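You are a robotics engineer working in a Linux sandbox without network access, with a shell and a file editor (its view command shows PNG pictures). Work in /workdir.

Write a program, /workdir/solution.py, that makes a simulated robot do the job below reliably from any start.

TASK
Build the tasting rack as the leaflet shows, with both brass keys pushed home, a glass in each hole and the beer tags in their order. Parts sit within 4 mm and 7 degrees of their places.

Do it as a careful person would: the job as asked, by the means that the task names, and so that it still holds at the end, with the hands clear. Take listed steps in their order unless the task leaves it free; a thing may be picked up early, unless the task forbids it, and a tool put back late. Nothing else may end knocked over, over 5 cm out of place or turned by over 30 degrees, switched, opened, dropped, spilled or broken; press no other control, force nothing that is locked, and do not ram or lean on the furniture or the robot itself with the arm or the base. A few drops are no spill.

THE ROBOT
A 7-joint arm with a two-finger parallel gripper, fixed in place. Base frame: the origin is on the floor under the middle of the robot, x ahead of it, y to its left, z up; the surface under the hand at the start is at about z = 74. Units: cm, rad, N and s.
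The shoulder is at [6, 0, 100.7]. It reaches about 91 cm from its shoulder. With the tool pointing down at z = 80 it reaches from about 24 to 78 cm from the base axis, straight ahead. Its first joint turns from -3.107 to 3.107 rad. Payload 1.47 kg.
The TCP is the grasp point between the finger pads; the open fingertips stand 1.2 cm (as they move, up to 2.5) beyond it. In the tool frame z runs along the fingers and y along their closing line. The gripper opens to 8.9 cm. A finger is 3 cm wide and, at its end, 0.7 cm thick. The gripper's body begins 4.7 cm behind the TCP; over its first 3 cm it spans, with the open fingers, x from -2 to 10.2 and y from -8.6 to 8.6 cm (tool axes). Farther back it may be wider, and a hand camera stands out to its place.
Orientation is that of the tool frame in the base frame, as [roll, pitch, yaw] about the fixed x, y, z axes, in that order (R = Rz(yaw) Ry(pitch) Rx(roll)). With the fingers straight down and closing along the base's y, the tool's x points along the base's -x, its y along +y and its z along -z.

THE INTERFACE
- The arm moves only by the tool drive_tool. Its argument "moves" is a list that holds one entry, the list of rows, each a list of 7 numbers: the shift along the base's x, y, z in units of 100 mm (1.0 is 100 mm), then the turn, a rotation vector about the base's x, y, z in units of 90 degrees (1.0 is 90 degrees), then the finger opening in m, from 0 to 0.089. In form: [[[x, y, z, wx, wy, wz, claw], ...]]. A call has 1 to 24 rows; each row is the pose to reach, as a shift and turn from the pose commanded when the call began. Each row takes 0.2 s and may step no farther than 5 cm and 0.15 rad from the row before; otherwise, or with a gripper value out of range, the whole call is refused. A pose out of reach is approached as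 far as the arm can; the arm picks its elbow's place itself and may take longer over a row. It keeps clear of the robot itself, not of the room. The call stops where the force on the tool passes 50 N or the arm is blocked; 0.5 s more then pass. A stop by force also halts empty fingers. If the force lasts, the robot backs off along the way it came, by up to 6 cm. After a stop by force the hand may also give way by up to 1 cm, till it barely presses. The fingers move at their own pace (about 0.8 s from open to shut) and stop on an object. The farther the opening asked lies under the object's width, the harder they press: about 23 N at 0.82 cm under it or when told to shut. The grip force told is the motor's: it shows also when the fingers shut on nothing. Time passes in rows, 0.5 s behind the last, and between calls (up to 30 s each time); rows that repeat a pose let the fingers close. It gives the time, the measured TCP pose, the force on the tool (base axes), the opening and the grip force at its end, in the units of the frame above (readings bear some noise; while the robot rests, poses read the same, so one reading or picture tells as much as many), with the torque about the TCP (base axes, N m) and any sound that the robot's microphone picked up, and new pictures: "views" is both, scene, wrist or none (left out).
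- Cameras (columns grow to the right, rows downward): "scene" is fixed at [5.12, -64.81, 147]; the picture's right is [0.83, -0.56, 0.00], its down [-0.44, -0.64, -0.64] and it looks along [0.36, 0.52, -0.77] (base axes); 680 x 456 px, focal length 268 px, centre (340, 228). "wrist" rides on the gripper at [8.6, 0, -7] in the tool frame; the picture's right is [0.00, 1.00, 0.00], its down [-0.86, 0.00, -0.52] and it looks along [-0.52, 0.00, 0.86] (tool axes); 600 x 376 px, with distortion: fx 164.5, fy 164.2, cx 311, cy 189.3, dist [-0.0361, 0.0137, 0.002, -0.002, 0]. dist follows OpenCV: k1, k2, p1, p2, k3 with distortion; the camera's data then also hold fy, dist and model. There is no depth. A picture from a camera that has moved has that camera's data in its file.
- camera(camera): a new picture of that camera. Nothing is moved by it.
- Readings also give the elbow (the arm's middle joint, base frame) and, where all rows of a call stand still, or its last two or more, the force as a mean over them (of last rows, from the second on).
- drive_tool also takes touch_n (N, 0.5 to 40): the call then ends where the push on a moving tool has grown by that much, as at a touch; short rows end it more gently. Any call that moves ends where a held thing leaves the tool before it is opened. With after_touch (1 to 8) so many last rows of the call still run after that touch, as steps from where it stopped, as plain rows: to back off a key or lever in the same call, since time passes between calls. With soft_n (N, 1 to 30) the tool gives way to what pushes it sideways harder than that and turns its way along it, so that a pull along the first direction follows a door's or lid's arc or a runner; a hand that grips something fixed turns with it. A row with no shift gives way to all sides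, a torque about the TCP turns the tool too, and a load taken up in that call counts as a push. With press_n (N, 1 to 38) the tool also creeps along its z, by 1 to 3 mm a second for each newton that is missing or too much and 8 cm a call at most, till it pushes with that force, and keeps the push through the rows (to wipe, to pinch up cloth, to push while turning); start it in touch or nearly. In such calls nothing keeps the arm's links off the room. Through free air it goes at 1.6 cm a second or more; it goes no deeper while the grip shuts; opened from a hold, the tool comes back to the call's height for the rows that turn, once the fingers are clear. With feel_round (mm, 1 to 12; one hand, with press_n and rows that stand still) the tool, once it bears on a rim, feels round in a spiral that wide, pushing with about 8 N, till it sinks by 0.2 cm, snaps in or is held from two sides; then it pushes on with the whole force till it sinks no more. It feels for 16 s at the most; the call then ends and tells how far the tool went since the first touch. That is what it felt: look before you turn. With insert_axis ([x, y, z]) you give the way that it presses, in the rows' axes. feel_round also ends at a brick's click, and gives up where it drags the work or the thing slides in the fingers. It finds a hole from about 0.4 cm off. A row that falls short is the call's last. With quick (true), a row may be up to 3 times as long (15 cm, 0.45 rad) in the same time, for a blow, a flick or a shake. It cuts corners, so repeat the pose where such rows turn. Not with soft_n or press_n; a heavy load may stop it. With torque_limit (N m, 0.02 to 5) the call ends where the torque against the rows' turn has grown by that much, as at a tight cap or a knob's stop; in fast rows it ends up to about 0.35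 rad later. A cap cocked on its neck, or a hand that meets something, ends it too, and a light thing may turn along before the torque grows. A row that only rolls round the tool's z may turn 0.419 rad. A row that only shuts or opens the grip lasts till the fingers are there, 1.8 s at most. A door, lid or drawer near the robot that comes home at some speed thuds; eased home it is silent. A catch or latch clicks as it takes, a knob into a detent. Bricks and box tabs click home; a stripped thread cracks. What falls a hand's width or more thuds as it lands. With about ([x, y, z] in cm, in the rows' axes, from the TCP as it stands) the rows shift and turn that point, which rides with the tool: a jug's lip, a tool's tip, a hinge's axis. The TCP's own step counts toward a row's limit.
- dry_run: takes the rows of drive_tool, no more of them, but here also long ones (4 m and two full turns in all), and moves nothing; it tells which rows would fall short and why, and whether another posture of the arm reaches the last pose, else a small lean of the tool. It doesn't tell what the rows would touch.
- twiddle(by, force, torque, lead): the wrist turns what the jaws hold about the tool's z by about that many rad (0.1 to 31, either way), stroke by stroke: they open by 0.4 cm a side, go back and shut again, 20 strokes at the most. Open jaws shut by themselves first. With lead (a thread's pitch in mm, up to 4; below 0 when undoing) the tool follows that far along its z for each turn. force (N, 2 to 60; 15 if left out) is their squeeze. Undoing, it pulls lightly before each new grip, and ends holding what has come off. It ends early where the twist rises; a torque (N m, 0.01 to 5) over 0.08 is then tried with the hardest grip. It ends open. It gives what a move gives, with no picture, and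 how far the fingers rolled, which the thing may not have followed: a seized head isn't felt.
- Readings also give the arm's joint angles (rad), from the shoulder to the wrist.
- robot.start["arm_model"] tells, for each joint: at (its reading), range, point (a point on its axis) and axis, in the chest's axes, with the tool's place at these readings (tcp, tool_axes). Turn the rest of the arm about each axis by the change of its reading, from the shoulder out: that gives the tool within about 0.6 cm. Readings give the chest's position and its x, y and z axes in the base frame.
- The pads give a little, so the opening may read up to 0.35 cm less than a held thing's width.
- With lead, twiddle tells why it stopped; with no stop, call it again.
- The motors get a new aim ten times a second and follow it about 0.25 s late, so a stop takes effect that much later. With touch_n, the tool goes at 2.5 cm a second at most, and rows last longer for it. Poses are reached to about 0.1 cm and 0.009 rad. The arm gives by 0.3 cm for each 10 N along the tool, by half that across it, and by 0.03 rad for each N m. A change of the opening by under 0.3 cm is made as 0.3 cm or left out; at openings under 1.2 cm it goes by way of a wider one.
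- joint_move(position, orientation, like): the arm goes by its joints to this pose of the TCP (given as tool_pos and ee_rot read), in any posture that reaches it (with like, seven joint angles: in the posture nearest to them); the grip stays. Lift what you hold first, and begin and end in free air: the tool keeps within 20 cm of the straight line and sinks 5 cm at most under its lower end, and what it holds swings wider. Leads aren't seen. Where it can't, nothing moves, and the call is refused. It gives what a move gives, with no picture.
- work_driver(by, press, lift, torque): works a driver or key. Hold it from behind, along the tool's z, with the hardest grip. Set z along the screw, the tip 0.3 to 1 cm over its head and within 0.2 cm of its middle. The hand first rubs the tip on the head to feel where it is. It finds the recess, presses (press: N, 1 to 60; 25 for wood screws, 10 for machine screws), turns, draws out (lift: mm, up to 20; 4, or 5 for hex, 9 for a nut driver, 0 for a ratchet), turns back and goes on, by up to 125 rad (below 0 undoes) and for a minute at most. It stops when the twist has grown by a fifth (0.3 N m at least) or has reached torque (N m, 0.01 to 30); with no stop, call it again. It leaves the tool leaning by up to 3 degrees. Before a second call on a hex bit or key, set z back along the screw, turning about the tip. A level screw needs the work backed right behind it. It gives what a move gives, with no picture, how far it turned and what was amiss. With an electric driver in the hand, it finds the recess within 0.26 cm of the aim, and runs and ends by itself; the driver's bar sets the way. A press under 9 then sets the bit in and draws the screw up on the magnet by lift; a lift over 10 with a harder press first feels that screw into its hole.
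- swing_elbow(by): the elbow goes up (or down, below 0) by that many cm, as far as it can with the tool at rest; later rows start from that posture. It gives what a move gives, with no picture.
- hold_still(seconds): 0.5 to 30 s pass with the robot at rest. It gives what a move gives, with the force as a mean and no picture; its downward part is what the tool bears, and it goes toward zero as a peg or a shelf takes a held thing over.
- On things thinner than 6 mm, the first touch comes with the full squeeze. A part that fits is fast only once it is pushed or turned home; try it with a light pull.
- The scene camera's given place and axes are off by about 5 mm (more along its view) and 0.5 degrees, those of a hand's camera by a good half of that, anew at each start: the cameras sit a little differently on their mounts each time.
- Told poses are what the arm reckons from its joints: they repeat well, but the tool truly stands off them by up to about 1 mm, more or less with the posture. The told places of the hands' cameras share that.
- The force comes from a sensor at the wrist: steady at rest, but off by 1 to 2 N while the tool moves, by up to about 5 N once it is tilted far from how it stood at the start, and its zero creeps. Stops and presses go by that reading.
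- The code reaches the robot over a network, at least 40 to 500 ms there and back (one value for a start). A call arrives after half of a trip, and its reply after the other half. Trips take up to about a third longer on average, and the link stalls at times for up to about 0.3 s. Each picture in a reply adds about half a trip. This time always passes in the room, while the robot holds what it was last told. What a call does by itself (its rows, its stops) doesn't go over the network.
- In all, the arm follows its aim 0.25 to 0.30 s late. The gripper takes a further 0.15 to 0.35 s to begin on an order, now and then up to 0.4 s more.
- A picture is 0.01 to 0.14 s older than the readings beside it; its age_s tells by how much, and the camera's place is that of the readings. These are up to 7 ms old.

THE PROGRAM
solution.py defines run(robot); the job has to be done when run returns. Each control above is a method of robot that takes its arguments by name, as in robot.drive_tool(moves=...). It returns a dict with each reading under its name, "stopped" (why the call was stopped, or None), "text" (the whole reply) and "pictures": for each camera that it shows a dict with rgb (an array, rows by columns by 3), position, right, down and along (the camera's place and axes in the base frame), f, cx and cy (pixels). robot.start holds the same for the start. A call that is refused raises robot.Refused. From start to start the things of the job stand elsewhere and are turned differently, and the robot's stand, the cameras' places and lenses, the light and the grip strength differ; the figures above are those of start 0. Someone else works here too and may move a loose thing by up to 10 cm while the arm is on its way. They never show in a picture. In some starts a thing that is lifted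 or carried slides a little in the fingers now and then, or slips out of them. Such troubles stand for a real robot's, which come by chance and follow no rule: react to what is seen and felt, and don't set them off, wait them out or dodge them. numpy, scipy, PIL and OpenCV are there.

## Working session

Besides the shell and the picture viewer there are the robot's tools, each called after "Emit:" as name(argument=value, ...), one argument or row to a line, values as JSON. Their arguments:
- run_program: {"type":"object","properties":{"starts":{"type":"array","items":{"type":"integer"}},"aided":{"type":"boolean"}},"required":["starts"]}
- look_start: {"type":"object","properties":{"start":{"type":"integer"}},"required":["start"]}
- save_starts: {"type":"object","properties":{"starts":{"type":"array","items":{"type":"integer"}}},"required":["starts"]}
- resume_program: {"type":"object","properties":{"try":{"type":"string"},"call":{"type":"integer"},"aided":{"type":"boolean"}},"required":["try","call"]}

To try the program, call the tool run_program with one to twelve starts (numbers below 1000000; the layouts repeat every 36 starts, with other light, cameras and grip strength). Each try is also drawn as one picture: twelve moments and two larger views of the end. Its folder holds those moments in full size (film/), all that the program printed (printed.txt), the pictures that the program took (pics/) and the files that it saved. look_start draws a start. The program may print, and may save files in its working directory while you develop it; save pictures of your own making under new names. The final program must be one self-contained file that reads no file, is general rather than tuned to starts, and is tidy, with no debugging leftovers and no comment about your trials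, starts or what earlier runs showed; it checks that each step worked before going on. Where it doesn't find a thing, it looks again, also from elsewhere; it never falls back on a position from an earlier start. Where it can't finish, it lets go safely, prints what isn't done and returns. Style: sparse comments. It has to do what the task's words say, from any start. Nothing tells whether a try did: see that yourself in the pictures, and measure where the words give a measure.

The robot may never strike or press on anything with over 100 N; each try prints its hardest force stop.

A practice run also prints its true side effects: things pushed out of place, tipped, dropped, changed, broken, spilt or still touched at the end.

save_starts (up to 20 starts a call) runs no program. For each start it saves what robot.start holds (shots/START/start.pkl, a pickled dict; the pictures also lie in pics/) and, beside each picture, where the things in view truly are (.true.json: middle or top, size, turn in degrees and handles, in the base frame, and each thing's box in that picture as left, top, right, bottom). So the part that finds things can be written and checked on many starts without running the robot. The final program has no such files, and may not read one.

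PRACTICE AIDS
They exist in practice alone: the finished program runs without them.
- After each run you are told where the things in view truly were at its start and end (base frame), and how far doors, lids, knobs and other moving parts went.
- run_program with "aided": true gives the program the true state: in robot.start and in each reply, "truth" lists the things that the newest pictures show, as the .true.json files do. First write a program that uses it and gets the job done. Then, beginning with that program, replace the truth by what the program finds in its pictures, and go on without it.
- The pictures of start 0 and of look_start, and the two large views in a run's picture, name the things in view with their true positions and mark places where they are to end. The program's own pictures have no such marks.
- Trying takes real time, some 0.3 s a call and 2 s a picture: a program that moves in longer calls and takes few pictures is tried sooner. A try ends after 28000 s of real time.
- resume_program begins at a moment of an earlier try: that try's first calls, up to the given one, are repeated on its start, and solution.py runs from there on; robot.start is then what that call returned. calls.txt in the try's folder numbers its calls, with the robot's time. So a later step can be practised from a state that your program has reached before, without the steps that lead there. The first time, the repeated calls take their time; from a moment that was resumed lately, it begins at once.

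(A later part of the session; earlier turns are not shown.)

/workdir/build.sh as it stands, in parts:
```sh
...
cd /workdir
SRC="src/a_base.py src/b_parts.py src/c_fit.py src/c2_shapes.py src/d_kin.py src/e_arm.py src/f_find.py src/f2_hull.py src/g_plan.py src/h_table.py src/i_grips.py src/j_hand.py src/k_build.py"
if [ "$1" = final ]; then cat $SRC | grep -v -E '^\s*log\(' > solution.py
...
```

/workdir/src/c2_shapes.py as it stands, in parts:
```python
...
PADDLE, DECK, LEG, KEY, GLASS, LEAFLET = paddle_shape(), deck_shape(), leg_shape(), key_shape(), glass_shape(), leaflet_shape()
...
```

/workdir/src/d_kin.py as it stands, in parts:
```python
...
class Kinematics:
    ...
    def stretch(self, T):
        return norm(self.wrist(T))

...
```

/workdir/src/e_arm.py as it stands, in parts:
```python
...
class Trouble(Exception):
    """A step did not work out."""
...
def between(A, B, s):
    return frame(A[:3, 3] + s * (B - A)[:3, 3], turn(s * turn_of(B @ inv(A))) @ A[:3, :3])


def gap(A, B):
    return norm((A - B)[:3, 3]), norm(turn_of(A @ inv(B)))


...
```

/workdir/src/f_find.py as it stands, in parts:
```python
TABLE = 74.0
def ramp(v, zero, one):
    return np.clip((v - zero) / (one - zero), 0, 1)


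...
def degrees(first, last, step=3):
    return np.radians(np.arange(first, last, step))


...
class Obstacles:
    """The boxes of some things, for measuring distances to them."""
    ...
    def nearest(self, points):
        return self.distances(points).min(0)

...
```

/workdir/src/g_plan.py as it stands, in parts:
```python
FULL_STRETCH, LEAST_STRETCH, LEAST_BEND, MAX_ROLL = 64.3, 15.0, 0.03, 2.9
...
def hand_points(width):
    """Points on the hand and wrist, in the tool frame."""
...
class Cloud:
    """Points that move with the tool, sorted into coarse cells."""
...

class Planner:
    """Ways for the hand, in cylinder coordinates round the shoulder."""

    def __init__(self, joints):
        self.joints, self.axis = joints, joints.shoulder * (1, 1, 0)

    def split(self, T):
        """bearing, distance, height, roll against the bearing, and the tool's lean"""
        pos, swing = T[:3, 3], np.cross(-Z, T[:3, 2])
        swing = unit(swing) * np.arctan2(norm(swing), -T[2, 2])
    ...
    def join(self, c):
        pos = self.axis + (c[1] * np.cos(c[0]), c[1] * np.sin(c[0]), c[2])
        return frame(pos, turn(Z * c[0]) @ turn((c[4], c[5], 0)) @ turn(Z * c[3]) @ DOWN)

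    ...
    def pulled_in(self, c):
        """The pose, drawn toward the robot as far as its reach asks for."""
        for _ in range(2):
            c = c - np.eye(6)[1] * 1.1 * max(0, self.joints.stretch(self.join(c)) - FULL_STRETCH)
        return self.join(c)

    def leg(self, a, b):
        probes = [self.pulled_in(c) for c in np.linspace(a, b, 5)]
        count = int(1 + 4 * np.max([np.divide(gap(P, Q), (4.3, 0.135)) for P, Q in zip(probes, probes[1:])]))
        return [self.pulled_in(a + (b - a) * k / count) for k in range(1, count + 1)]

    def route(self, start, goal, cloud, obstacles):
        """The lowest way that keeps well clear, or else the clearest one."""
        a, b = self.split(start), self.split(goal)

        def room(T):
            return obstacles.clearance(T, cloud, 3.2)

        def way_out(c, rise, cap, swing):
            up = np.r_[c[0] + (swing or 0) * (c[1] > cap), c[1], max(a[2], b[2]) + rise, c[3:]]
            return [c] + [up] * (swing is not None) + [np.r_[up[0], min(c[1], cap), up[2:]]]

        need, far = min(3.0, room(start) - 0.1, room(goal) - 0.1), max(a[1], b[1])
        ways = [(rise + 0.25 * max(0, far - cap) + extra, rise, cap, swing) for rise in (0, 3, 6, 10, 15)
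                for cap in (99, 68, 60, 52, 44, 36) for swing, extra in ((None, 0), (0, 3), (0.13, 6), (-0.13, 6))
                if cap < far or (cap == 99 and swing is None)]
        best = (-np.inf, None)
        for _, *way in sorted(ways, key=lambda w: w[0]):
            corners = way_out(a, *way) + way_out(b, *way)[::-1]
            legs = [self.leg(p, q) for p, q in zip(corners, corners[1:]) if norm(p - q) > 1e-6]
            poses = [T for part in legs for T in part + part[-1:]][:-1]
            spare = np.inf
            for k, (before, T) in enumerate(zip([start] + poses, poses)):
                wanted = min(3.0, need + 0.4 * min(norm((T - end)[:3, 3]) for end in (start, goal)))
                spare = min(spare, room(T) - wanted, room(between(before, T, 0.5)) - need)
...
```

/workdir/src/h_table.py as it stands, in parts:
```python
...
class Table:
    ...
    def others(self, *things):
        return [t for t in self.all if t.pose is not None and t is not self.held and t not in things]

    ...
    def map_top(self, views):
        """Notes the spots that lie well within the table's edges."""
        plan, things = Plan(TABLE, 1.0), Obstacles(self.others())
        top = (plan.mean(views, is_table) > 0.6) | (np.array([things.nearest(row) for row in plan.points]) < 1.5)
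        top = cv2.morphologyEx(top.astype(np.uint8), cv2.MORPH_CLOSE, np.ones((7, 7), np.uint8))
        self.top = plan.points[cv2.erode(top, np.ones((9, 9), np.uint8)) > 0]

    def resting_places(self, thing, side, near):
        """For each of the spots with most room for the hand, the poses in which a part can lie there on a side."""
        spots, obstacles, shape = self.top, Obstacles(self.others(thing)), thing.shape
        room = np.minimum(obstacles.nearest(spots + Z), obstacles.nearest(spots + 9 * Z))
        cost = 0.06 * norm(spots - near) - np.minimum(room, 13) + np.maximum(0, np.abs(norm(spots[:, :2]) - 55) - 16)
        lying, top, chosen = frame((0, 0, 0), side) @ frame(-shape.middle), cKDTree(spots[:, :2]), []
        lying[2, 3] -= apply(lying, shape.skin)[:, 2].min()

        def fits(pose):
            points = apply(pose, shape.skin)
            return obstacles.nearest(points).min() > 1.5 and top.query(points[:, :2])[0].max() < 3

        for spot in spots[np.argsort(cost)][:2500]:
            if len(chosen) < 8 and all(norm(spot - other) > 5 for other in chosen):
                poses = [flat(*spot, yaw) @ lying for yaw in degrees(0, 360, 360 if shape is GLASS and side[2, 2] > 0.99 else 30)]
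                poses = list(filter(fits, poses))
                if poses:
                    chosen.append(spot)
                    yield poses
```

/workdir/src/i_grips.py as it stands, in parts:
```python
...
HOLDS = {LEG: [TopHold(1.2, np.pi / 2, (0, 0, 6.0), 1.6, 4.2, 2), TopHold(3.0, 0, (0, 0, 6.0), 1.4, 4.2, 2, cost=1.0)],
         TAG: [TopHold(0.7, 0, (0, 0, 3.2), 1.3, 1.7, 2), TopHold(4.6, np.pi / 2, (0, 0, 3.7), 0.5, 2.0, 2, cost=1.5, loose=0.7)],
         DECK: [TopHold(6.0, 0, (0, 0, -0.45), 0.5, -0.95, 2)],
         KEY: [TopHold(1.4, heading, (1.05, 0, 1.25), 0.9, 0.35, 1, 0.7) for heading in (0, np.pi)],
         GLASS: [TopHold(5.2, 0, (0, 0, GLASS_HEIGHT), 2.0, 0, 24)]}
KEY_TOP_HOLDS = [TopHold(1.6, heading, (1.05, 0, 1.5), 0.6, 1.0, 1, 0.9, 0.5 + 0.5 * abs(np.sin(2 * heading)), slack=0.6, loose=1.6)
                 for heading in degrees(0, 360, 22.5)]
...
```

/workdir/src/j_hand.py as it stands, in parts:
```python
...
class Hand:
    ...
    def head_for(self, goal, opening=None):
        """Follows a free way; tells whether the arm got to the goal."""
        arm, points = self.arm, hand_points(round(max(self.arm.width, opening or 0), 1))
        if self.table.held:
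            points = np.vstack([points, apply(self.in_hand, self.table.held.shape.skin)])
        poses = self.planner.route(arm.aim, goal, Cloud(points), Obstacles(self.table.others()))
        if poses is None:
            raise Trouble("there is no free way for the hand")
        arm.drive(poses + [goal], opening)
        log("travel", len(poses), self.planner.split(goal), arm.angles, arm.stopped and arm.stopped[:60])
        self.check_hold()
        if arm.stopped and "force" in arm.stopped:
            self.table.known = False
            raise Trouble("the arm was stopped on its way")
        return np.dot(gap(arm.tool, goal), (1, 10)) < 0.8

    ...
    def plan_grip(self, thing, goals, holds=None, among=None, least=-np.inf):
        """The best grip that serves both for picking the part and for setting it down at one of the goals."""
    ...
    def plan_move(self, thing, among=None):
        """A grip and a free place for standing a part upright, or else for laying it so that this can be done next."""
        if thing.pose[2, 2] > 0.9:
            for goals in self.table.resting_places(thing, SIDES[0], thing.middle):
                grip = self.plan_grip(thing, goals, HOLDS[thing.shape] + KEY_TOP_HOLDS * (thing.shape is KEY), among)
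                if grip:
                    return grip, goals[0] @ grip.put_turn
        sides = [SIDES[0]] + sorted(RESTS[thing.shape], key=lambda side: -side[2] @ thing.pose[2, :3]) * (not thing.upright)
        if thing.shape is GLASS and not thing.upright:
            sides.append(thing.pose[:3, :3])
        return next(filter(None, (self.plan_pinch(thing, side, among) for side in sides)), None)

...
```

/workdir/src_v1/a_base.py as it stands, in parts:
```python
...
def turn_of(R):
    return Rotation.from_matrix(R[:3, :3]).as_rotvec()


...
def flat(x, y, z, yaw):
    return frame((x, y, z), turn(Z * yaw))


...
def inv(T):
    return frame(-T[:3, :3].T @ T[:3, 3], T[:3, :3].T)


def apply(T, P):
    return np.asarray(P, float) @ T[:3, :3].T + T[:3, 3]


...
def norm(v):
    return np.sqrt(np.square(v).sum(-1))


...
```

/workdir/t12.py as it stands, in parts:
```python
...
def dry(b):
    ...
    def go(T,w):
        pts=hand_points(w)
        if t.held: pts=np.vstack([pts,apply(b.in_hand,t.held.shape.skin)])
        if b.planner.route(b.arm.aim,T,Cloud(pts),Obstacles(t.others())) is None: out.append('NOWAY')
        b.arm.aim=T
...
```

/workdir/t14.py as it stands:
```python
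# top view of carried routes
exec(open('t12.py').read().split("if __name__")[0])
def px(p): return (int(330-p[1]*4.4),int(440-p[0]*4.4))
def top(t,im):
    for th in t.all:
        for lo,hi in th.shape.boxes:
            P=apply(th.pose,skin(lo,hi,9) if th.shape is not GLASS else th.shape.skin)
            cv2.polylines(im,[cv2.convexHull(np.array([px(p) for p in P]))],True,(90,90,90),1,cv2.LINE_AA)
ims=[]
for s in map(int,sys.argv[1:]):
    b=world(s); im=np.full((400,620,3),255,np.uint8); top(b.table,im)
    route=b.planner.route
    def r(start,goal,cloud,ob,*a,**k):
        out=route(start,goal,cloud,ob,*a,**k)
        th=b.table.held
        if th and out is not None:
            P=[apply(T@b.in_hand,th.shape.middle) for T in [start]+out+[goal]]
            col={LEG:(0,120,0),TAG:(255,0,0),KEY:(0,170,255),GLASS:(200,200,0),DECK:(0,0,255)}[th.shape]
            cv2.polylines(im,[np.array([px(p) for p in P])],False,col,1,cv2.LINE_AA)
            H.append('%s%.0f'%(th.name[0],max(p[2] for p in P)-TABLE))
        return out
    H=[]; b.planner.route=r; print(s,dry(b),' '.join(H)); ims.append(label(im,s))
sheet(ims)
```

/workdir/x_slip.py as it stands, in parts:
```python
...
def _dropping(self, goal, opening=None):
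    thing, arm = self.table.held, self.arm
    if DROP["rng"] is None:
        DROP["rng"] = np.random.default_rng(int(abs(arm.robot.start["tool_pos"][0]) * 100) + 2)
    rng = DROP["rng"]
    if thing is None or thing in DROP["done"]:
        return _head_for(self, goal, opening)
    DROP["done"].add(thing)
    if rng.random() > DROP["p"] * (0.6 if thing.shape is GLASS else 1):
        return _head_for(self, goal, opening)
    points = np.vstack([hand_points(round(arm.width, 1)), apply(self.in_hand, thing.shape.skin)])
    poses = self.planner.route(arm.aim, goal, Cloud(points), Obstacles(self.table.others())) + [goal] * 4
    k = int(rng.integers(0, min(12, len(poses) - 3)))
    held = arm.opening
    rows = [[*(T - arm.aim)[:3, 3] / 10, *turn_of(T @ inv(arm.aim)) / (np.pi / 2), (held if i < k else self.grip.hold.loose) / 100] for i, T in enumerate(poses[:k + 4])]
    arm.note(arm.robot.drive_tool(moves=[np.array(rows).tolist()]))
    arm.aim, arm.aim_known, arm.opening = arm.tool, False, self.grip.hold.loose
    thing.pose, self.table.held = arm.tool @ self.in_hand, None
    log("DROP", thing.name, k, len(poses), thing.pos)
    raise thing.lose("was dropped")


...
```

View /workdir/v/a.png

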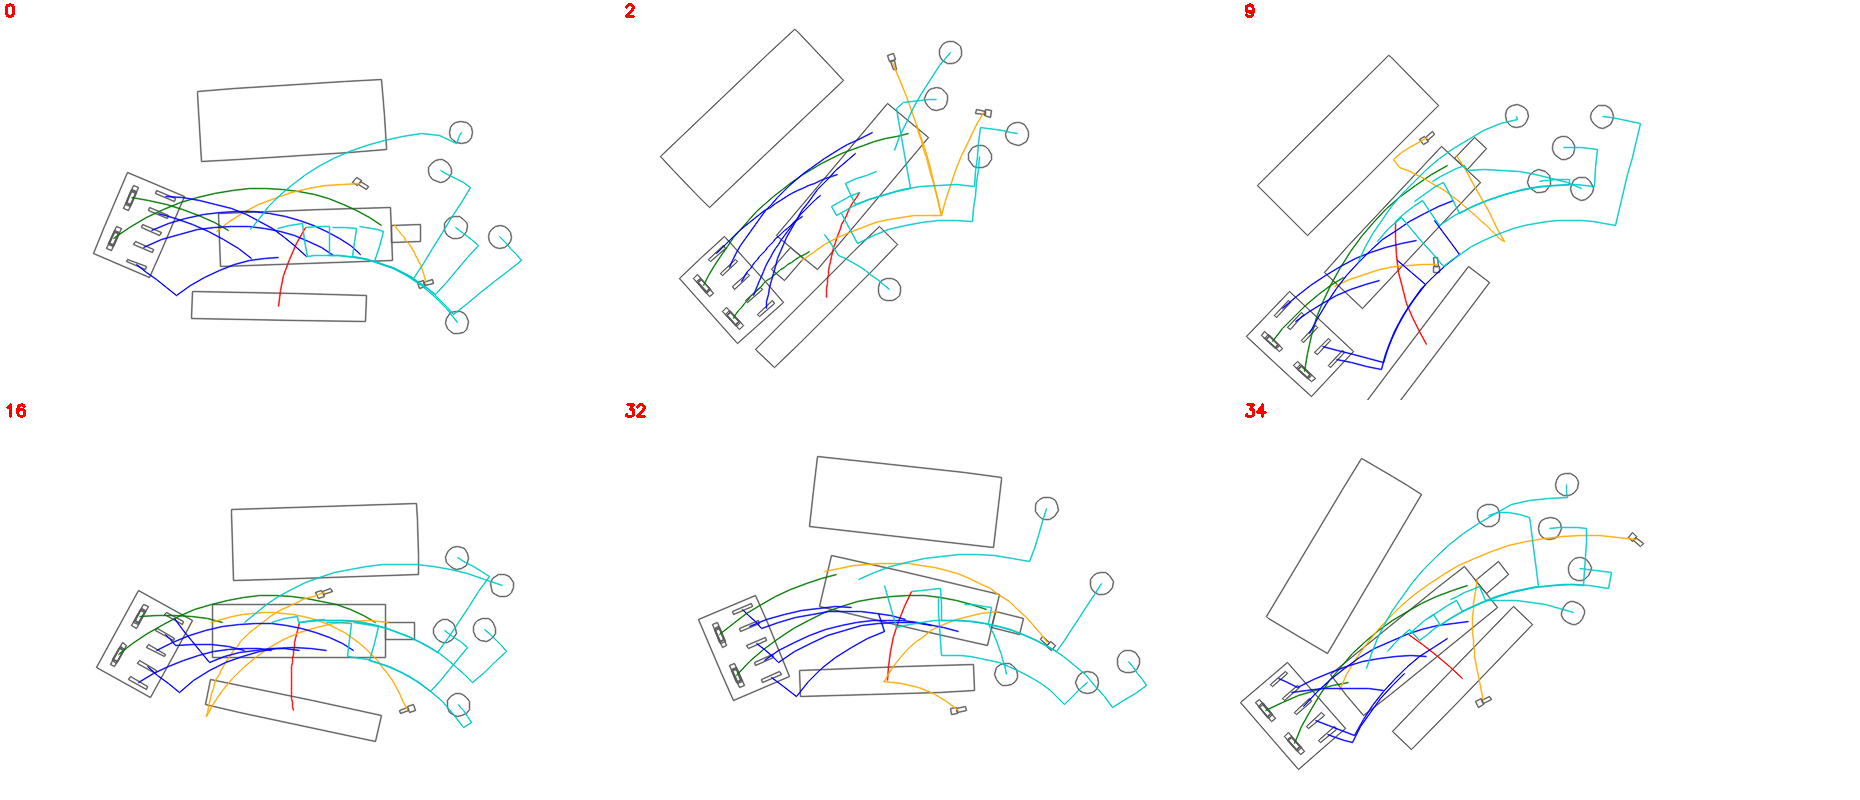

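```bash
cd /workdir; cp -r src src_018; python3 - <<'EOF'
import re
def sub(f,a,b):
    s=open('src/'+f).read(); assert s.count(a)==1,(f,a,s.count(a)); open('src/'+f,'w').write(s.replace(a,b))
sub('h_table.py','''                poses = [flat(*spot, yaw) @ lying for yaw in degrees(0, 360, 360 if shape is GLASS and side[2, 2] > 0.99 else 30)]
                poses = list(filter(fits, poses))
''','''                poses = list(filter(fits, (flat(*spot, yaw) @ lying for yaw in degrees(0, 360, 30))))
''')
sub('j_hand.py','''                grip = self.plan_grip(thing, goals, HOLDS[thing.shape] + KEY_TOP_HOLDS * (thing.shape is KEY), among)
''','''                goals = goals[:1] if thing.shape is GLASS else goals
                grip = self.plan_grip(thing, goals, HOLDS[thing.shape] + KEY_TOP_HOLDS * (thing.shape is KEY), among)
''')
sub('h_table.py','''        self.top = plan.points[cv2.erode(top, np.ones((9, 9), np.uint8)) > 0]
''','''        self.top = plan.points[cv2.erode(top, np.ones((9, 9), np.uint8)) > 0]

    def hazards(self):
        """A function that tells how unwise it is to carry something over spots: 0 over bare table, most over a glass."""
        top, things = cKDTree(self.top[:, :2]), Obstacles(self.others(self.deck))
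        delicate = Obstacles([self.leaflet] + [t for t in self.others() if t.shape is GLASS and t.base is None])

        def hazard(xy):
            spots = np.c_[xy, np.full(len(xy), TABLE + 1)]
            return ramp(things.nearest(spots), 5, 1) + 2 * ramp(delicate.nearest(spots), 6, 2) + 3 * ramp(top.query(xy)[0], 0, 3)

        return hazard
''')
sub('g_plan.py','''    def route(self, start, goal, cloud, obstacles):
        """The lowest way that keeps well clear, or else the clearest one."""
''','''    def exposure(self, corners, hazard):
        line = np.vstack([np.linspace(p[:2], q[:2], 20) for p, q in zip(corners, corners[1:])])
        xy = self.axis[:2] + line[:, 1:] * np.c_[np.cos(line[:, 0]), np.sin(line[:, 0])]
        return hazard(xy[1:]) @ norm(np.diff(xy, axis=0))

    def route(self, start, goal, cloud, obstacles, hazard=None):
        """The lowest and least hazardous way that keeps well clear, or else the clearest one."""
''')
sub('g_plan.py','''        def way_out(c, rise, cap, swing):
            up = np.r_[c[0] + (swing or 0) * (c[1] > cap), c[1], max(a[2], b[2]) + rise, c[3:]]
            return [c] + [up] * (swing is not None) + [np.r_[up[0], min(c[1], cap), up[2:]]]

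        need, far = min(3.0, room(start) - 0.1, room(goal) - 0.1), max(a[1], b[1])
        ways = [(rise + 0.25 * max(0, far - cap) + extra, rise, cap, swing) for rise in (0, 3, 6, 10, 15)
                for cap in (99, 68, 60, 52, 44, 36) for swing, extra in ((None, 0), (0, 3), (0.13, 6), (-0.13, 6))
                if cap < far or (cap == 99 and swing is None)]
        best = (-np.inf, None)
        for _, *way in sorted(ways, key=lambda w: w[0]):
            corners = way_out(a, *way) + way_out(b, *way)[::-1]
''','''        def way_out(c, rise, cap, swing):
            up = np.r_[c[0] + (swing or 0) * (c[1] > cap), c[1], max(a[2], b[2]) + rise, c[3:]]
            return [c] + [up] * (swing is not None) + [np.r_[up[0], min(c[1], cap), up[2:]]]

        def way(*form):
            return way_out(a, *form) + way_out(b, *form)[::-1]

        need, far = min(3.0, room(start) - 0.1, room(goal) - 0.1), max(a[1], b[1])
        forms = [(0.25 * max(0, far - cap) + extra + (0.5 * self.exposure(way(0, cap, swing), hazard) if hazard else 0), cap, swing)
                 for cap in (99, 68, 60, 52, 44, 36) for swing, extra in ((None, 0), (0, 3), (0.13, 6), (-0.13, 6))
                 if cap < far or (cap == 99 and swing is None)]
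        ways = [(cost + rise, rise, *form) for cost, *form in forms for rise in (0, 3, 6, 10, 15)]
        best = (-np.inf, None)
        for _, *form in sorted(ways, key=lambda w: w[0]):
            corners = way(*form)
''')
sub('j_hand.py','''        arm, points = self.arm, hand_points(round(max(self.arm.width, opening or 0), 1))
        if self.table.held:
            points = np.vstack([points, apply(self.in_hand, self.table.held.shape.skin)])
        poses = self.planner.route(arm.aim, goal, Cloud(points), Obstacles(self.table.others()))
''','''        arm, table, points = self.arm, self.table, hand_points(round(max(self.arm.width, opening or 0), 1))
        if table.held:
            points = np.vstack([points, apply(self.in_hand, table.held.shape.skin)])
        poses = self.planner.route(arm.aim, goal, Cloud(points), Obstacles(table.others()), table.held and table.hazards())
''')
sub('j_hand.py','''            self.table.known = False
            raise Trouble("the arm was stopped on its way")''','''            table.known = False
            raise Trouble("the arm was stopped on its way")''')
EOF
sed -i 's/Cloud(pts),Obstacles(t.others()))/Cloud(pts),Obstacles(t.others()),t.held and t.hazards())/' t12.py
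sed -i 's/Obstacles(self.table.others())) + \[goal\]/Obstacles(self.table.others()), self.table.hazards()) + [goal]/' x_slip.py
sed -i 's/^        out=route(start/        t0=time.process_time(); out=route(start/; s/max(p\[2\] for p in P)-TABLE))/max(p[2] for p in P)-TABLE)+"(%d %.1f)"%(len(P),time.process_time()-t0))/' t14.py
OMP_NUM_THREADS=1 python3 t14.py 0 2 9 16 32 34
```

```text
0 [] l14(14 0.1) l14(25 0.1) d15(13 0.1) k16(18 0.2) k13(30 0.1) p16(16 0.3) w12(17 0.4) p16(20 0.4) a12(24 0.6) s12(26 0.5) g16(26 0.1) g19(34 2.7) g19(34 1.8) g16(23 0.8) g28(23 0.7)
2 ['moved key', 'key l0.60 m0.3 b0.37', 'moved key'] l14(31 0.1) l14(31 0.3) d15(31 0.3) k14(17 0.5) k16(20 0.3) k14(19 0.5) k16(20 0.2) p12(31 0.2) w16(33 0.7) p9(29 0.1) a16(33 0.4) s12(31 0.2) g19(16 0.2) g23(25 3.0) g23(27 1.4) g16(18 0.3) g19(17 1.5)
9 ['moved key'] l14(14 0.2) l14(29 0.4) d15(16 0.1) k16(16 0.4) k14(39 2.8) k13(14 0.1) p16(16 0.3) w9(16 0.1) p16(19 0.4) a12(19 0.2) s9(24 0.2) g19(22 0.2) g16(38 1.8) g19(26 1.9) g28(26 1.9) g28(23 3.1)
16 ['moved key'] l14(13 0.1) l14(29 0.4) d15(30 0.2) k10(38 0.3) k14(43 2.3) k16(22 0.3) p12(12 0.4) w12(16 0.4) p16(18 0.6) a12(19 0.3) s12(25 0.5) g19(35 0.4) g19(35 1.4) g19(31 1.3) g16(31 1.4) g28(26 0.8)
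32 ['moved key'] l14(16 0.1) l14(29 0.4) d15(14 0.1) k16(29 0.3) k4(9 0.0) k16(27 0.3) p9(12 0.1) w9(14 0.1) p12(18 0.4) a12(19 0.4) s9(24 0.3) g19(21 0.2) g19(30 1.6) g19(32 1.6) g19(26 0.5) g28(26 1.7)
34 ['pale l0.15 m-0.3 b0.85'] l14(13 0.2) l14(28 0.4) d15(12 0.1) k16(29 0.2) k16(31 0.5) p16(15 0.4) w12(14 0.2) p16(18 0.7) a12(18 0.3) s9(25 0.4) g19(26 0.2) g19(33 3.3) g19(33 3.2) g19(23 0.6) g28(22 2.6)
```

View /workdir/v/a.png

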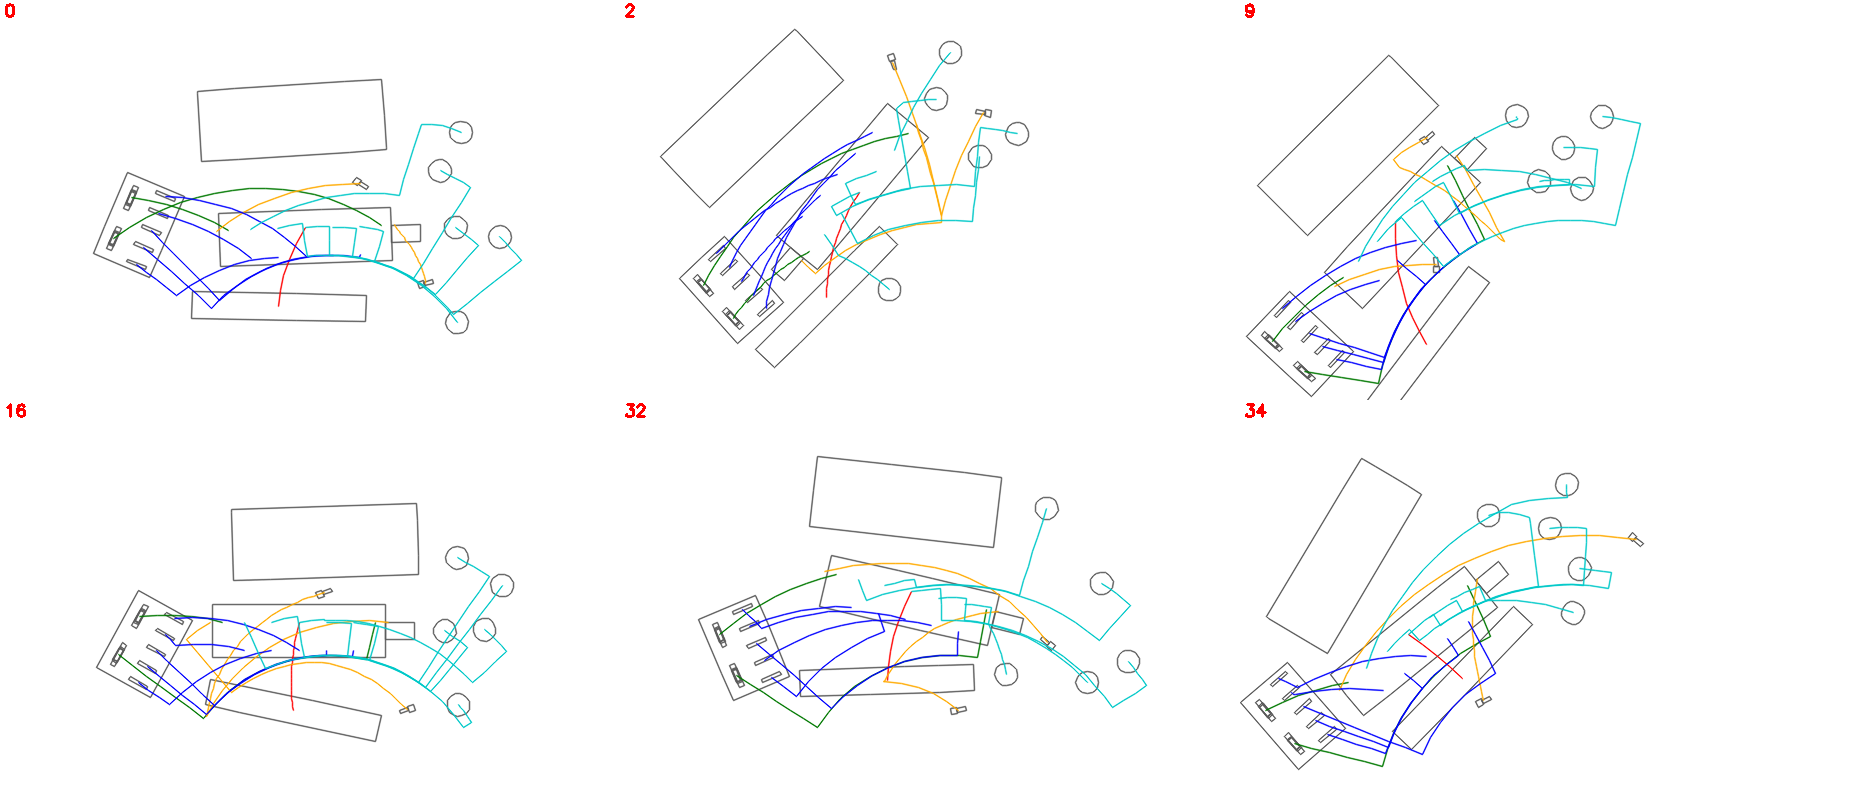

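```bash
cd /workdir; cat > ed.py <<'EOF'
def sub(f,a,b):
    s=open('/workdir/src/'+f).read(); assert s.count(a)==1,(f,a,s.count(a)); open('/workdir/src/'+f,'w').write(s.replace(a,b))
EOF
python3 - <<'EOF'
from ed import sub
sub('g_plan.py','''    def leg(self, a, b):
        probes = [self.pulled_in(c) for c in np.linspace(a, b, 5)]
        count = int(1 + 4 * np.max([np.divide(gap(P, Q), (4.3, 0.135)) for P, Q in zip(probes, probes[1:])]))
        return [self.pulled_in(a + (b - a) * k / count) for k in range(1, count + 1)]

    def exposure(self, corners, hazard):
        line = np.vstack([np.linspace(p[:2], q[:2], 20) for p, q in zip(corners, corners[1:])])
''','''    def leg(self, a, b):
        probes = [self.pulled_in(c) for c in chord(a, b, 8)]
        count = int(1 + 8 * np.max([np.divide(gap(P, Q), (4.4, 0.135)) for P, Q in zip(probes, probes[1:])]))
        return [self.pulled_in(c) for c in chord(a, b, count)[1:]]

    def exposure(self, corners, hazard):
        line = np.vstack([chord(p, q, 20) for p, q in zip(corners, corners[1:])])
''')
sub('g_plan.py','line[:, 1:] * np.c_','line[:, 1:2] * np.c_')
sub('g_plan.py','''class Planner:
''','''def chord(a, b, steps):
    """Cylinder coordinates along a nearly straight line that keeps off the robot."""
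    line = np.linspace(a, b, steps + 1)
    half = min(abs(b[0] - a[0]) / 2, 1.0)
    line[:, 1] = np.maximum(line[:, 1] * np.cos(half) / np.cos(np.linspace(-half, half, steps + 1)), np.minimum(line[:, 1], 32))
    return line


class Planner:
''')
EOF
OMP_NUM_THREADS=1 python3 t14.py 0 2 9 16 32 34
```

```text
0 [] l14(14 0.3) l18(31 1.3) d15(13 0.2) k16(18 0.4) k13(30 0.2) p16(16 0.9) w12(17 0.6) p16(20 1.0) a12(24 1.1) s12(26 0.8) g16(25 0.2) g19(34 5.4) g19(34 3.2) g16(23 1.7) g28(22 1.5)
2 ['moved key', 'key l0.60 m0.3 b0.37', 'moved key'] l14(31 0.6) l14(31 0.7) d15(31 0.7) k14(17 1.1) k16(20 0.4) k14(19 0.9) k13(23 0.3) p9(29 0.2) w16(33 1.8) p9(29 0.2) a16(33 0.6) s12(31 0.3) g19(16 0.5) g23(25 5.3) g23(27 2.6) g16(18 0.5) g19(17 2.2)
9 ['moved key'] l14(14 0.3) l14(30 0.6) d15(16 0.1) k16(16 0.5) k14(39 6.0) k13(14 0.4) p16(16 0.4) w9(16 0.2) p16(20 0.9) a12(19 0.3) s9(25 0.6) g16(21 0.4) g16(37 3.3) g19(26 3.5) g28(26 3.7) g28(22 6.1)
16 ['moved key'] l14(13 0.2) l14(29 0.8) d15(30 0.3) k10(38 0.7) k14(43 2.9) k13(26 0.6) p12(13 0.5) w12(16 0.6) p16(19 0.8) a12(19 0.5) s12(25 0.6) g19(28 0.3) g19(35 3.7) g19(31 1.3) g16(30 1.9) g28(26 1.5)
32 ['moved key'] l14(16 0.2) l14(26 0.7) d15(14 0.1) k13(37 0.5) k4(9 0.0) k13(26 0.3) p9(13 0.1) w9(14 0.2) p12(19 0.4) a12(20 0.4) s12(22 0.5) g16(19 0.1) g19(26 2.4) g19(35 2.6) g19(25 0.5) g28(25 3.0)
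34 ['pale l0.15 m-0.3 b0.85'] l14(14 0.3) l14(28 0.6) d15(12 0.2) k16(31 0.9) k16(31 0.8) p16(15 0.6) w12(14 0.4) p16(19 1.1) a12(18 0.5) s9(23 0.6) g19(27 0.3) g19(28 1.8) g19(32 4.6) g19(24 1.8) g28(21 4.0)
```

View /workdir/v/a.png

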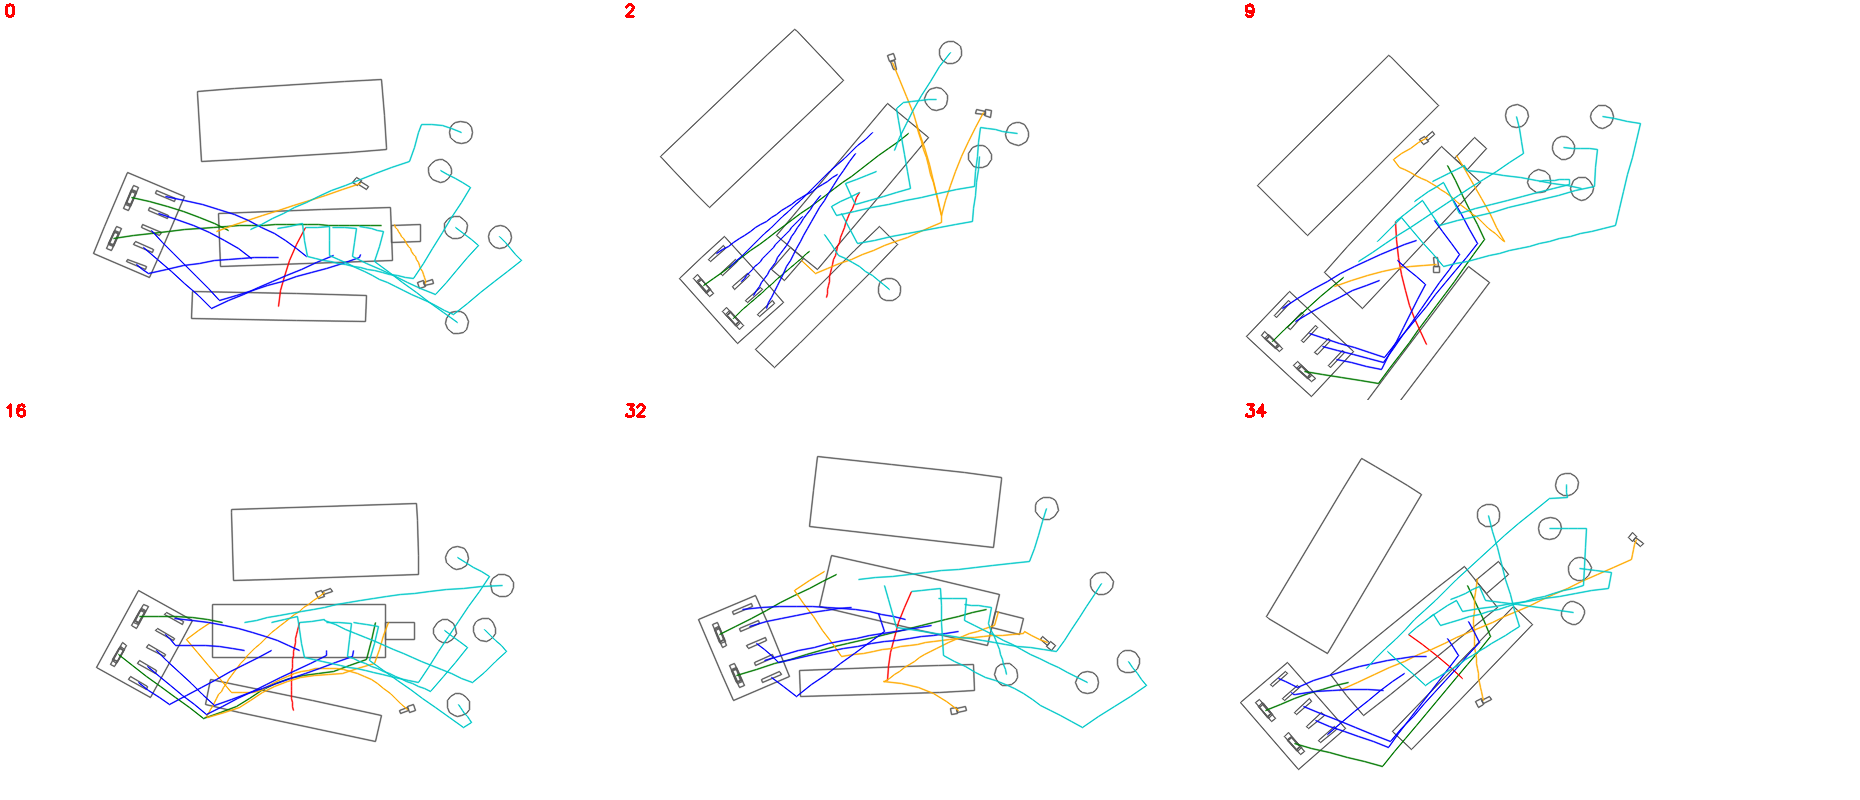

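```bash
cd /workdir; python3 - <<'EOF'
s=open('src/g_plan.py').read()
i=s.index('        need, far = min(3.0')
s=s[:i]+'''        def margins(corners, poses):
            for T in itertools.chain(map(self.pulled_in, corners[1:-1]), poses):
                yield room(T) - min(3.0, need + 0.4 * min(norm((T - end)[:3, 3]) for end in (start, goal)))
            for before, T in zip([start] + poses, poses):
                yield room(between(before, T, 0.5)) - need

        need, far = min(3.0, room(start) - 0.1, room(goal) - 0.1), max(a[1], b[1])
        forms = [(0.25 * max(0, far - cap) + extra + (0.5 * self.exposure(way(0, cap, swing), hazard) if hazard else 0), cap, swing)
                 for cap in (99, 68, 60, 52, 44, 36) for swing, extra in ((None, 0), (0, 3), (0.13, 6), (-0.13, 6))
                 if cap < far or (cap == 99 and swing is None)]
        ways = sorted(((cost + rise, rise, *form) for cost, *form in forms for rise in (0, 3, 6, 10, 15)), key=lambda w: w[0])
        for least, (_, *form) in itertools.product([s for s in (0, -0.4, -0.9, -1.5, -2.2) if s > -need] + [-0.3 - need], ways):
            corners = way(*form)
            if all(spare >= least for spare in margins(corners, [])):
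                legs = [self.leg(p, q) for p, q in zip(corners, corners[1:]) if norm(p - q) > 1e-6]
                poses = [T for part in legs for T in part + part[-1:]][:-1]
                if all(spare >= least for spare in margins([], poses)):
                    return poses
'''
open('src/g_plan.py','w').write(s)
EOF
sed -i 's/^        """The lowest and least hazardous way that keeps well clear, or else the clearest one."""/        """The lowest and least hazardous way that keeps well clear, or else as clear as can be."""/' src/g_plan.py
OMP_NUM_THREADS=1 python3 -m cProfile -s cumtime t14.py 0 9 2>&1 | head -50
```

```text
0 [] l14(14 0.2) l18(31 0.7) d15(13 0.1) k16(18 0.4) k13(30 0.2) p16(16 0.6) w12(17 0.5) p16(20 0.9) a12(24 0.7) s12(26 0.5) g16(25 0.1) g19(34 3.6) g19(34 2.1) g16(23 1.0) g28(22 2.0)
9 ['moved key'] l14(14 0.4) l14(30 0.3) d15(16 0.2) k16(16 0.6) k14(39 3.2) k13(14 0.2) p16(16 0.3) w9(16 0.1) p16(20 0.3) a12(19 0.3) s9(25 0.6) g16(21 0.5) g16(37 2.8) g19(26 2.5) g28(26 3.1) g28(22 5.8)
         6989030 function calls (6969694 primitive calls) in 56.293 seconds

   Ordered by: cumulative time

   ncalls  tottime  percall  cumtime  percall filename:lineno(function)
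    542/1    0.164    0.000   56.312   56.312 {built-in method builtins.exec}
        1    0.003    0.003   56.312   56.312 t14.py:1(<module>)
        2    0.001    0.000   51.935   25.967 <string>:27(dry)
       31    0.003    0.000   51.916    1.675 <string>:274(act)
       31    0.004    0.000   50.467    1.628 <string>:232(fill)
       62    0.008    0.000   45.527    0.734 <string>:29(go)
       62    0.011    0.000   45.120    0.728 t14.py:13(r)
       62    0.154    0.002   45.094    0.727 <string>:80(route)
       31    0.002    0.000   39.687    1.280 <string>:38(put)
       30    0.002    0.000   36.492    1.216 <string>:40(ins)
     2238    0.646    0.000   32.411    0.014 <string>:70(leg)
    35246    1.461    0.000   22.079    0.001 <string>:64(pulled_in)
   105740    5.312    0.000   14.141    0.000 <string>:57(join)
     3026    0.024    0.000   12.875    0.004 {built-in method builtins.all}
    13900    0.165    0.000   10.633    0.001 <string>:94(margins)
    17904    0.449    0.000    9.930    0.001 <string>:23(gap)
       72    0.038    0.001    9.104    0.126 __init__.py:1(<module>)
    14756    0.493    0.000    9.080    0.001 <string>:264(clearance)
    19104    2.596    0.000    8.415    0.000 <string>:20(turn_of)
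    22204    6.905    0.000    8.154    0.000 <string>:253(distances)
    12424    0.028    0.000    7.369    0.001 <string>:84(room)
   328838    0.779    0.000    7.146    0.000 <string>:16(turn)
    10500    0.029    0.000    7.045    0.001 <string>:110(<genexpr>)
    75419    0.202    0.000    6.058    0.000 <string>:37(stretch)
       31    0.003    0.000    5.884    0.190 <string>:34(pick)
   328838    5.874    0.000    5.874    0.000 {Rodrigues}
       37    0.068    0.002    5.520    0.149 <string>:116(plan_grip)
     1379    0.115    0.000    5.113    0.004 <string>:103(merit)
    76655    2.349    0.000    4.804    0.000 <string>:32(wrist)
      111    0.000    0.000    4.367    0.039 {built-in method builtins.next}
       31    0.001    0.000    4.360    0.141 <string>:238(first_grip)
       63    0.001    0.000    4.359    0.069 <string>:239(<genexpr>)
        1    0.000    0.000    4.262    4.262 <string>:273(relay)
   232753    1.811    0.000    4.127    0.000 <string>:60(norm)
   400581    3.976    0.000    3.976    0.000 {method 'reduce' of 'numpy.ufunc' objects}
     3400    0.008    0.000    3.620    0.001 <string>:107(<genexpr>)
    19374    1.938    0.000    3.614    0.000 numeric.py:2373(isclose)
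    648/8    0.017    0.000    3.378    0.422 <frozen importlib._bootstrap>:1349(_find_and_load)
    646/8    0.020    0.000    3.377    0.422 <frozen importlib._bootstrap>:1304(_find_and_load_unlocked)
    619/8    0.009    0.000    3.369    0.421 <frozen importlib._bootstrap>:911(_load_unlocked)
    506/8    0.011    0.000    3.369    0.421 <frozen importlib._bootstrap_external>:1017(exec_module)
  1526/17    0.018    0.000    3.356    0.197 <frozen importlib._bootstrap>:480(_call_with_frames_removed)
        1    0.000    0.000    3.318    3.318 <string>:1(<module>)
```

```bash
cd /workdir; python3 - <<'EOF'
from ed import sub
s=open('src/g_plan.py').read()
i=s.index('        def margins(corners, poses):'); j=s.index('        need, far = min(3.0')
s=s[:i]+'''        def spare(T):
            return room(T) - min(3.0, need + 0.4 * min(norm((T - end)[:3, 3]) for end in (start, goal)))

'''+s[j:]
i=s.index('            corners = way(*form)')
s=s[:i]+'''            corners = way(*form)
            legs = [(p, q) for p, q in zip(corners, corners[1:]) if norm(p - q) > 1e-6]
            if all(spare(self.pulled_in(c)) >= least for p, q in legs for c in chord(p, q, 4)[1:]):
                poses = [T for part in itertools.starmap(self.leg, legs) for T in part + part[-1:]][:-1]
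                if all(min(spare(T), room(between(before, T, 0.5)) - need) >= least for before, T in zip([start] + poses, poses)):
                    return poses
'''
open('src/g_plan.py','w').write(s)
sub('g_plan.py','''        for _ in range(2):
            c = c - np.eye(6)[1] * 1.1 * max(0, self.joints.stretch(self.join(c)) - FULL_STRETCH)
        return self.join(c)
''','''        for _ in range(3):
            T = self.join(c)
            excess = self.joints.stretch(T) - FULL_STRETCH
            if excess <= 0:
                break
            c = c - np.eye(6)[1] * 1.1 * excess
        return T
''')
sub('e_arm.py','''    return norm((A - B)[:3, 3]), norm(turn_of(A @ inv(B)))''','''    return norm((A - B)[:3, 3]), 2 * np.arcsin(min(1, norm((A - B)[:3, :3].ravel()) / 8 ** 0.5))''')
EOF
OMP_NUM_THREADS=1 python3 t14.py 0 9 16 34; (OMP_NUM_THREADS=1 python3 t12.py $(seq 0 17) > v/t12a.txt 2>&1 &  OMP_NUM_THREADS=1 python3 t12.py $(seq 18 35) > v/t12b.txt 2>&1; wait); cat v/t12a.txt v/t12b.txt
```

```text
0 [] l14(14 0.1) l18(31 0.2) d15(13 0.1) k20(20 0.1) k10(31 0.2) p16(16 0.1) w12(17 0.1) p16(20 0.2) a12(24 0.1) s12(26 0.1) g16(25 0.1) g19(34 0.7) g19(34 0.5) g16(23 0.2) g28(22 0.3)
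9 ['moved key'] l14(14 0.1) l14(30 0.1) d15(16 0.1) k10(19 0.3) k14(39 0.3) k10(16 0.2) p16(16 0.1) w9(16 0.1) p16(20 0.2) a12(19 0.1) s9(25 0.2) g16(21 0.2) g16(37 0.5) g19(26 0.4) g28(26 0.8) g28(22 1.2)
16 ['moved key'] l14(13 0.1) l14(29 0.1) d15(30 0.2) k10(38 0.2) k14(43 0.3) k20(26 0.2) p12(13 0.1) w12(16 0.1) p16(19 0.2) a12(19 0.2) s12(25 0.2) g19(28 0.2) g19(35 0.5) g19(31 0.2) g16(30 0.3) g28(26 0.6)
34 ['pale l0.15 m-0.3 b0.85'] l14(14 0.1) l14(28 0.1) d15(12 0.1) k20(32 0.2) k10(36 0.2) p16(15 0.2) w12(14 0.1) p16(19 0.2) a9(21 0.1) s9(25 0.1) g19(27 0.1) g23(32 0.7) g19(32 0.7) g19(24 0.2) g28(21 1.0)
0  4s
1 moved key 11s
2 moved key; key l0.60 m0.3 b0.37; moved key 11s
3 moved key 15s
4 key l0.30 m0.4 b0.14; pale l0.15 m-0.3 b0.81 8s
5 moved key; moved key; pale l0.30 m-0.9 b0.79; put b0.21 8s
6 moved key 9s
7 moved key 10s
8 moved key 7s
9 moved key 9s
10  5s
11 moved key 9s
12 key l0.61 m2.7 b0.19; moved key 15s
13  9s
14  9s
15 moved key; key l0.72 m-0.8 b0.41; moved key 7s
16 moved key 25s
17 moved key; moved key 10s
18 key l0.30 m-0.1 b0.65; moved key; moved glass; key l0.72 m-1.4 b0.49; moved key; put b0.24 24s
19  8s
20 moved key 9s
21  7s
22  5s
23 key l0.45 m-0.7 b0.80; moved key 10s
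24 key l0.15 m0.5 b0.17; moved key 7s
25 moved key 9s
26  7s
27 moved key 7s
28 ambe l0.00 m0.1 b0.78 4s
29  6s
30 moved key 9s
31 moved key; moved key 9s
32 moved key 7s
33 moved key; put b0.25 10s
34 pale l0.15 m-0.3 b0.85 7s
35 put b0.25 10s
```

```bash
cd /workdir; for r in 016_start16 018_start32 018_start34 018_start50 018_start53 018_start41; do echo == $r; grep -n -E "DROP|TROUBLE|locate" runs/$r/notes.txt | awk '{print}' | cut -c1-150 | (grep -m1 -B3 "cannot be reached" || tail -4); done; head -3 runs/018_start34/calls.txt | cut -c1-200
```

```text
== 016_start16
46:47 DROP leg 11 29 [55.451  8.679 89.816]
47:47 TROUBLE the leg was dropped None
70:57 locate leg 1.041 [56.424  8.444 74.557] [ 1. -0.  0.]
71:57 TROUBLE the leg cannot be reached None
== 018_start32
433:367 TROUBLE the stout tag was dropped None
457:378 locate stout tag 0.998 [55.482 19.641 76.383] [0. 1. 0.]
481:389 locate stout tag 1.051 [55.456 19.621 76.386] [-0. -1. -0.]
504:394 TROUBLE the stout tag cannot be reached None
== 018_start34
32:27 TROUBLE the leg was dropped None
142:38 locate leg 0.852 [41.507 62.434 75.475] [-0.942  0.335  0.026]
218:50 locate leg 0.943 [41.496 62.426 75.498] [-0.943  0.334  0.02 ]
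223:56 TROUBLE the leg cannot be reached None
== 018_start50
541:340 TROUBLE the glass was dropped None
565:350 locate glass 0.933 [ 81.4   -37.859  76.29 ] [1. 0. 0.]
589:361 locate glass 0.926 [ 81.59  -37.716  76.256] [ 1.  0. -0.]
613:365 TROUBLE the glass cannot be reached None
== 018_start53
== 018_start41
1 3.7 s joint_move
2 3.8 s camera
3 6.9 s drive_tool
```

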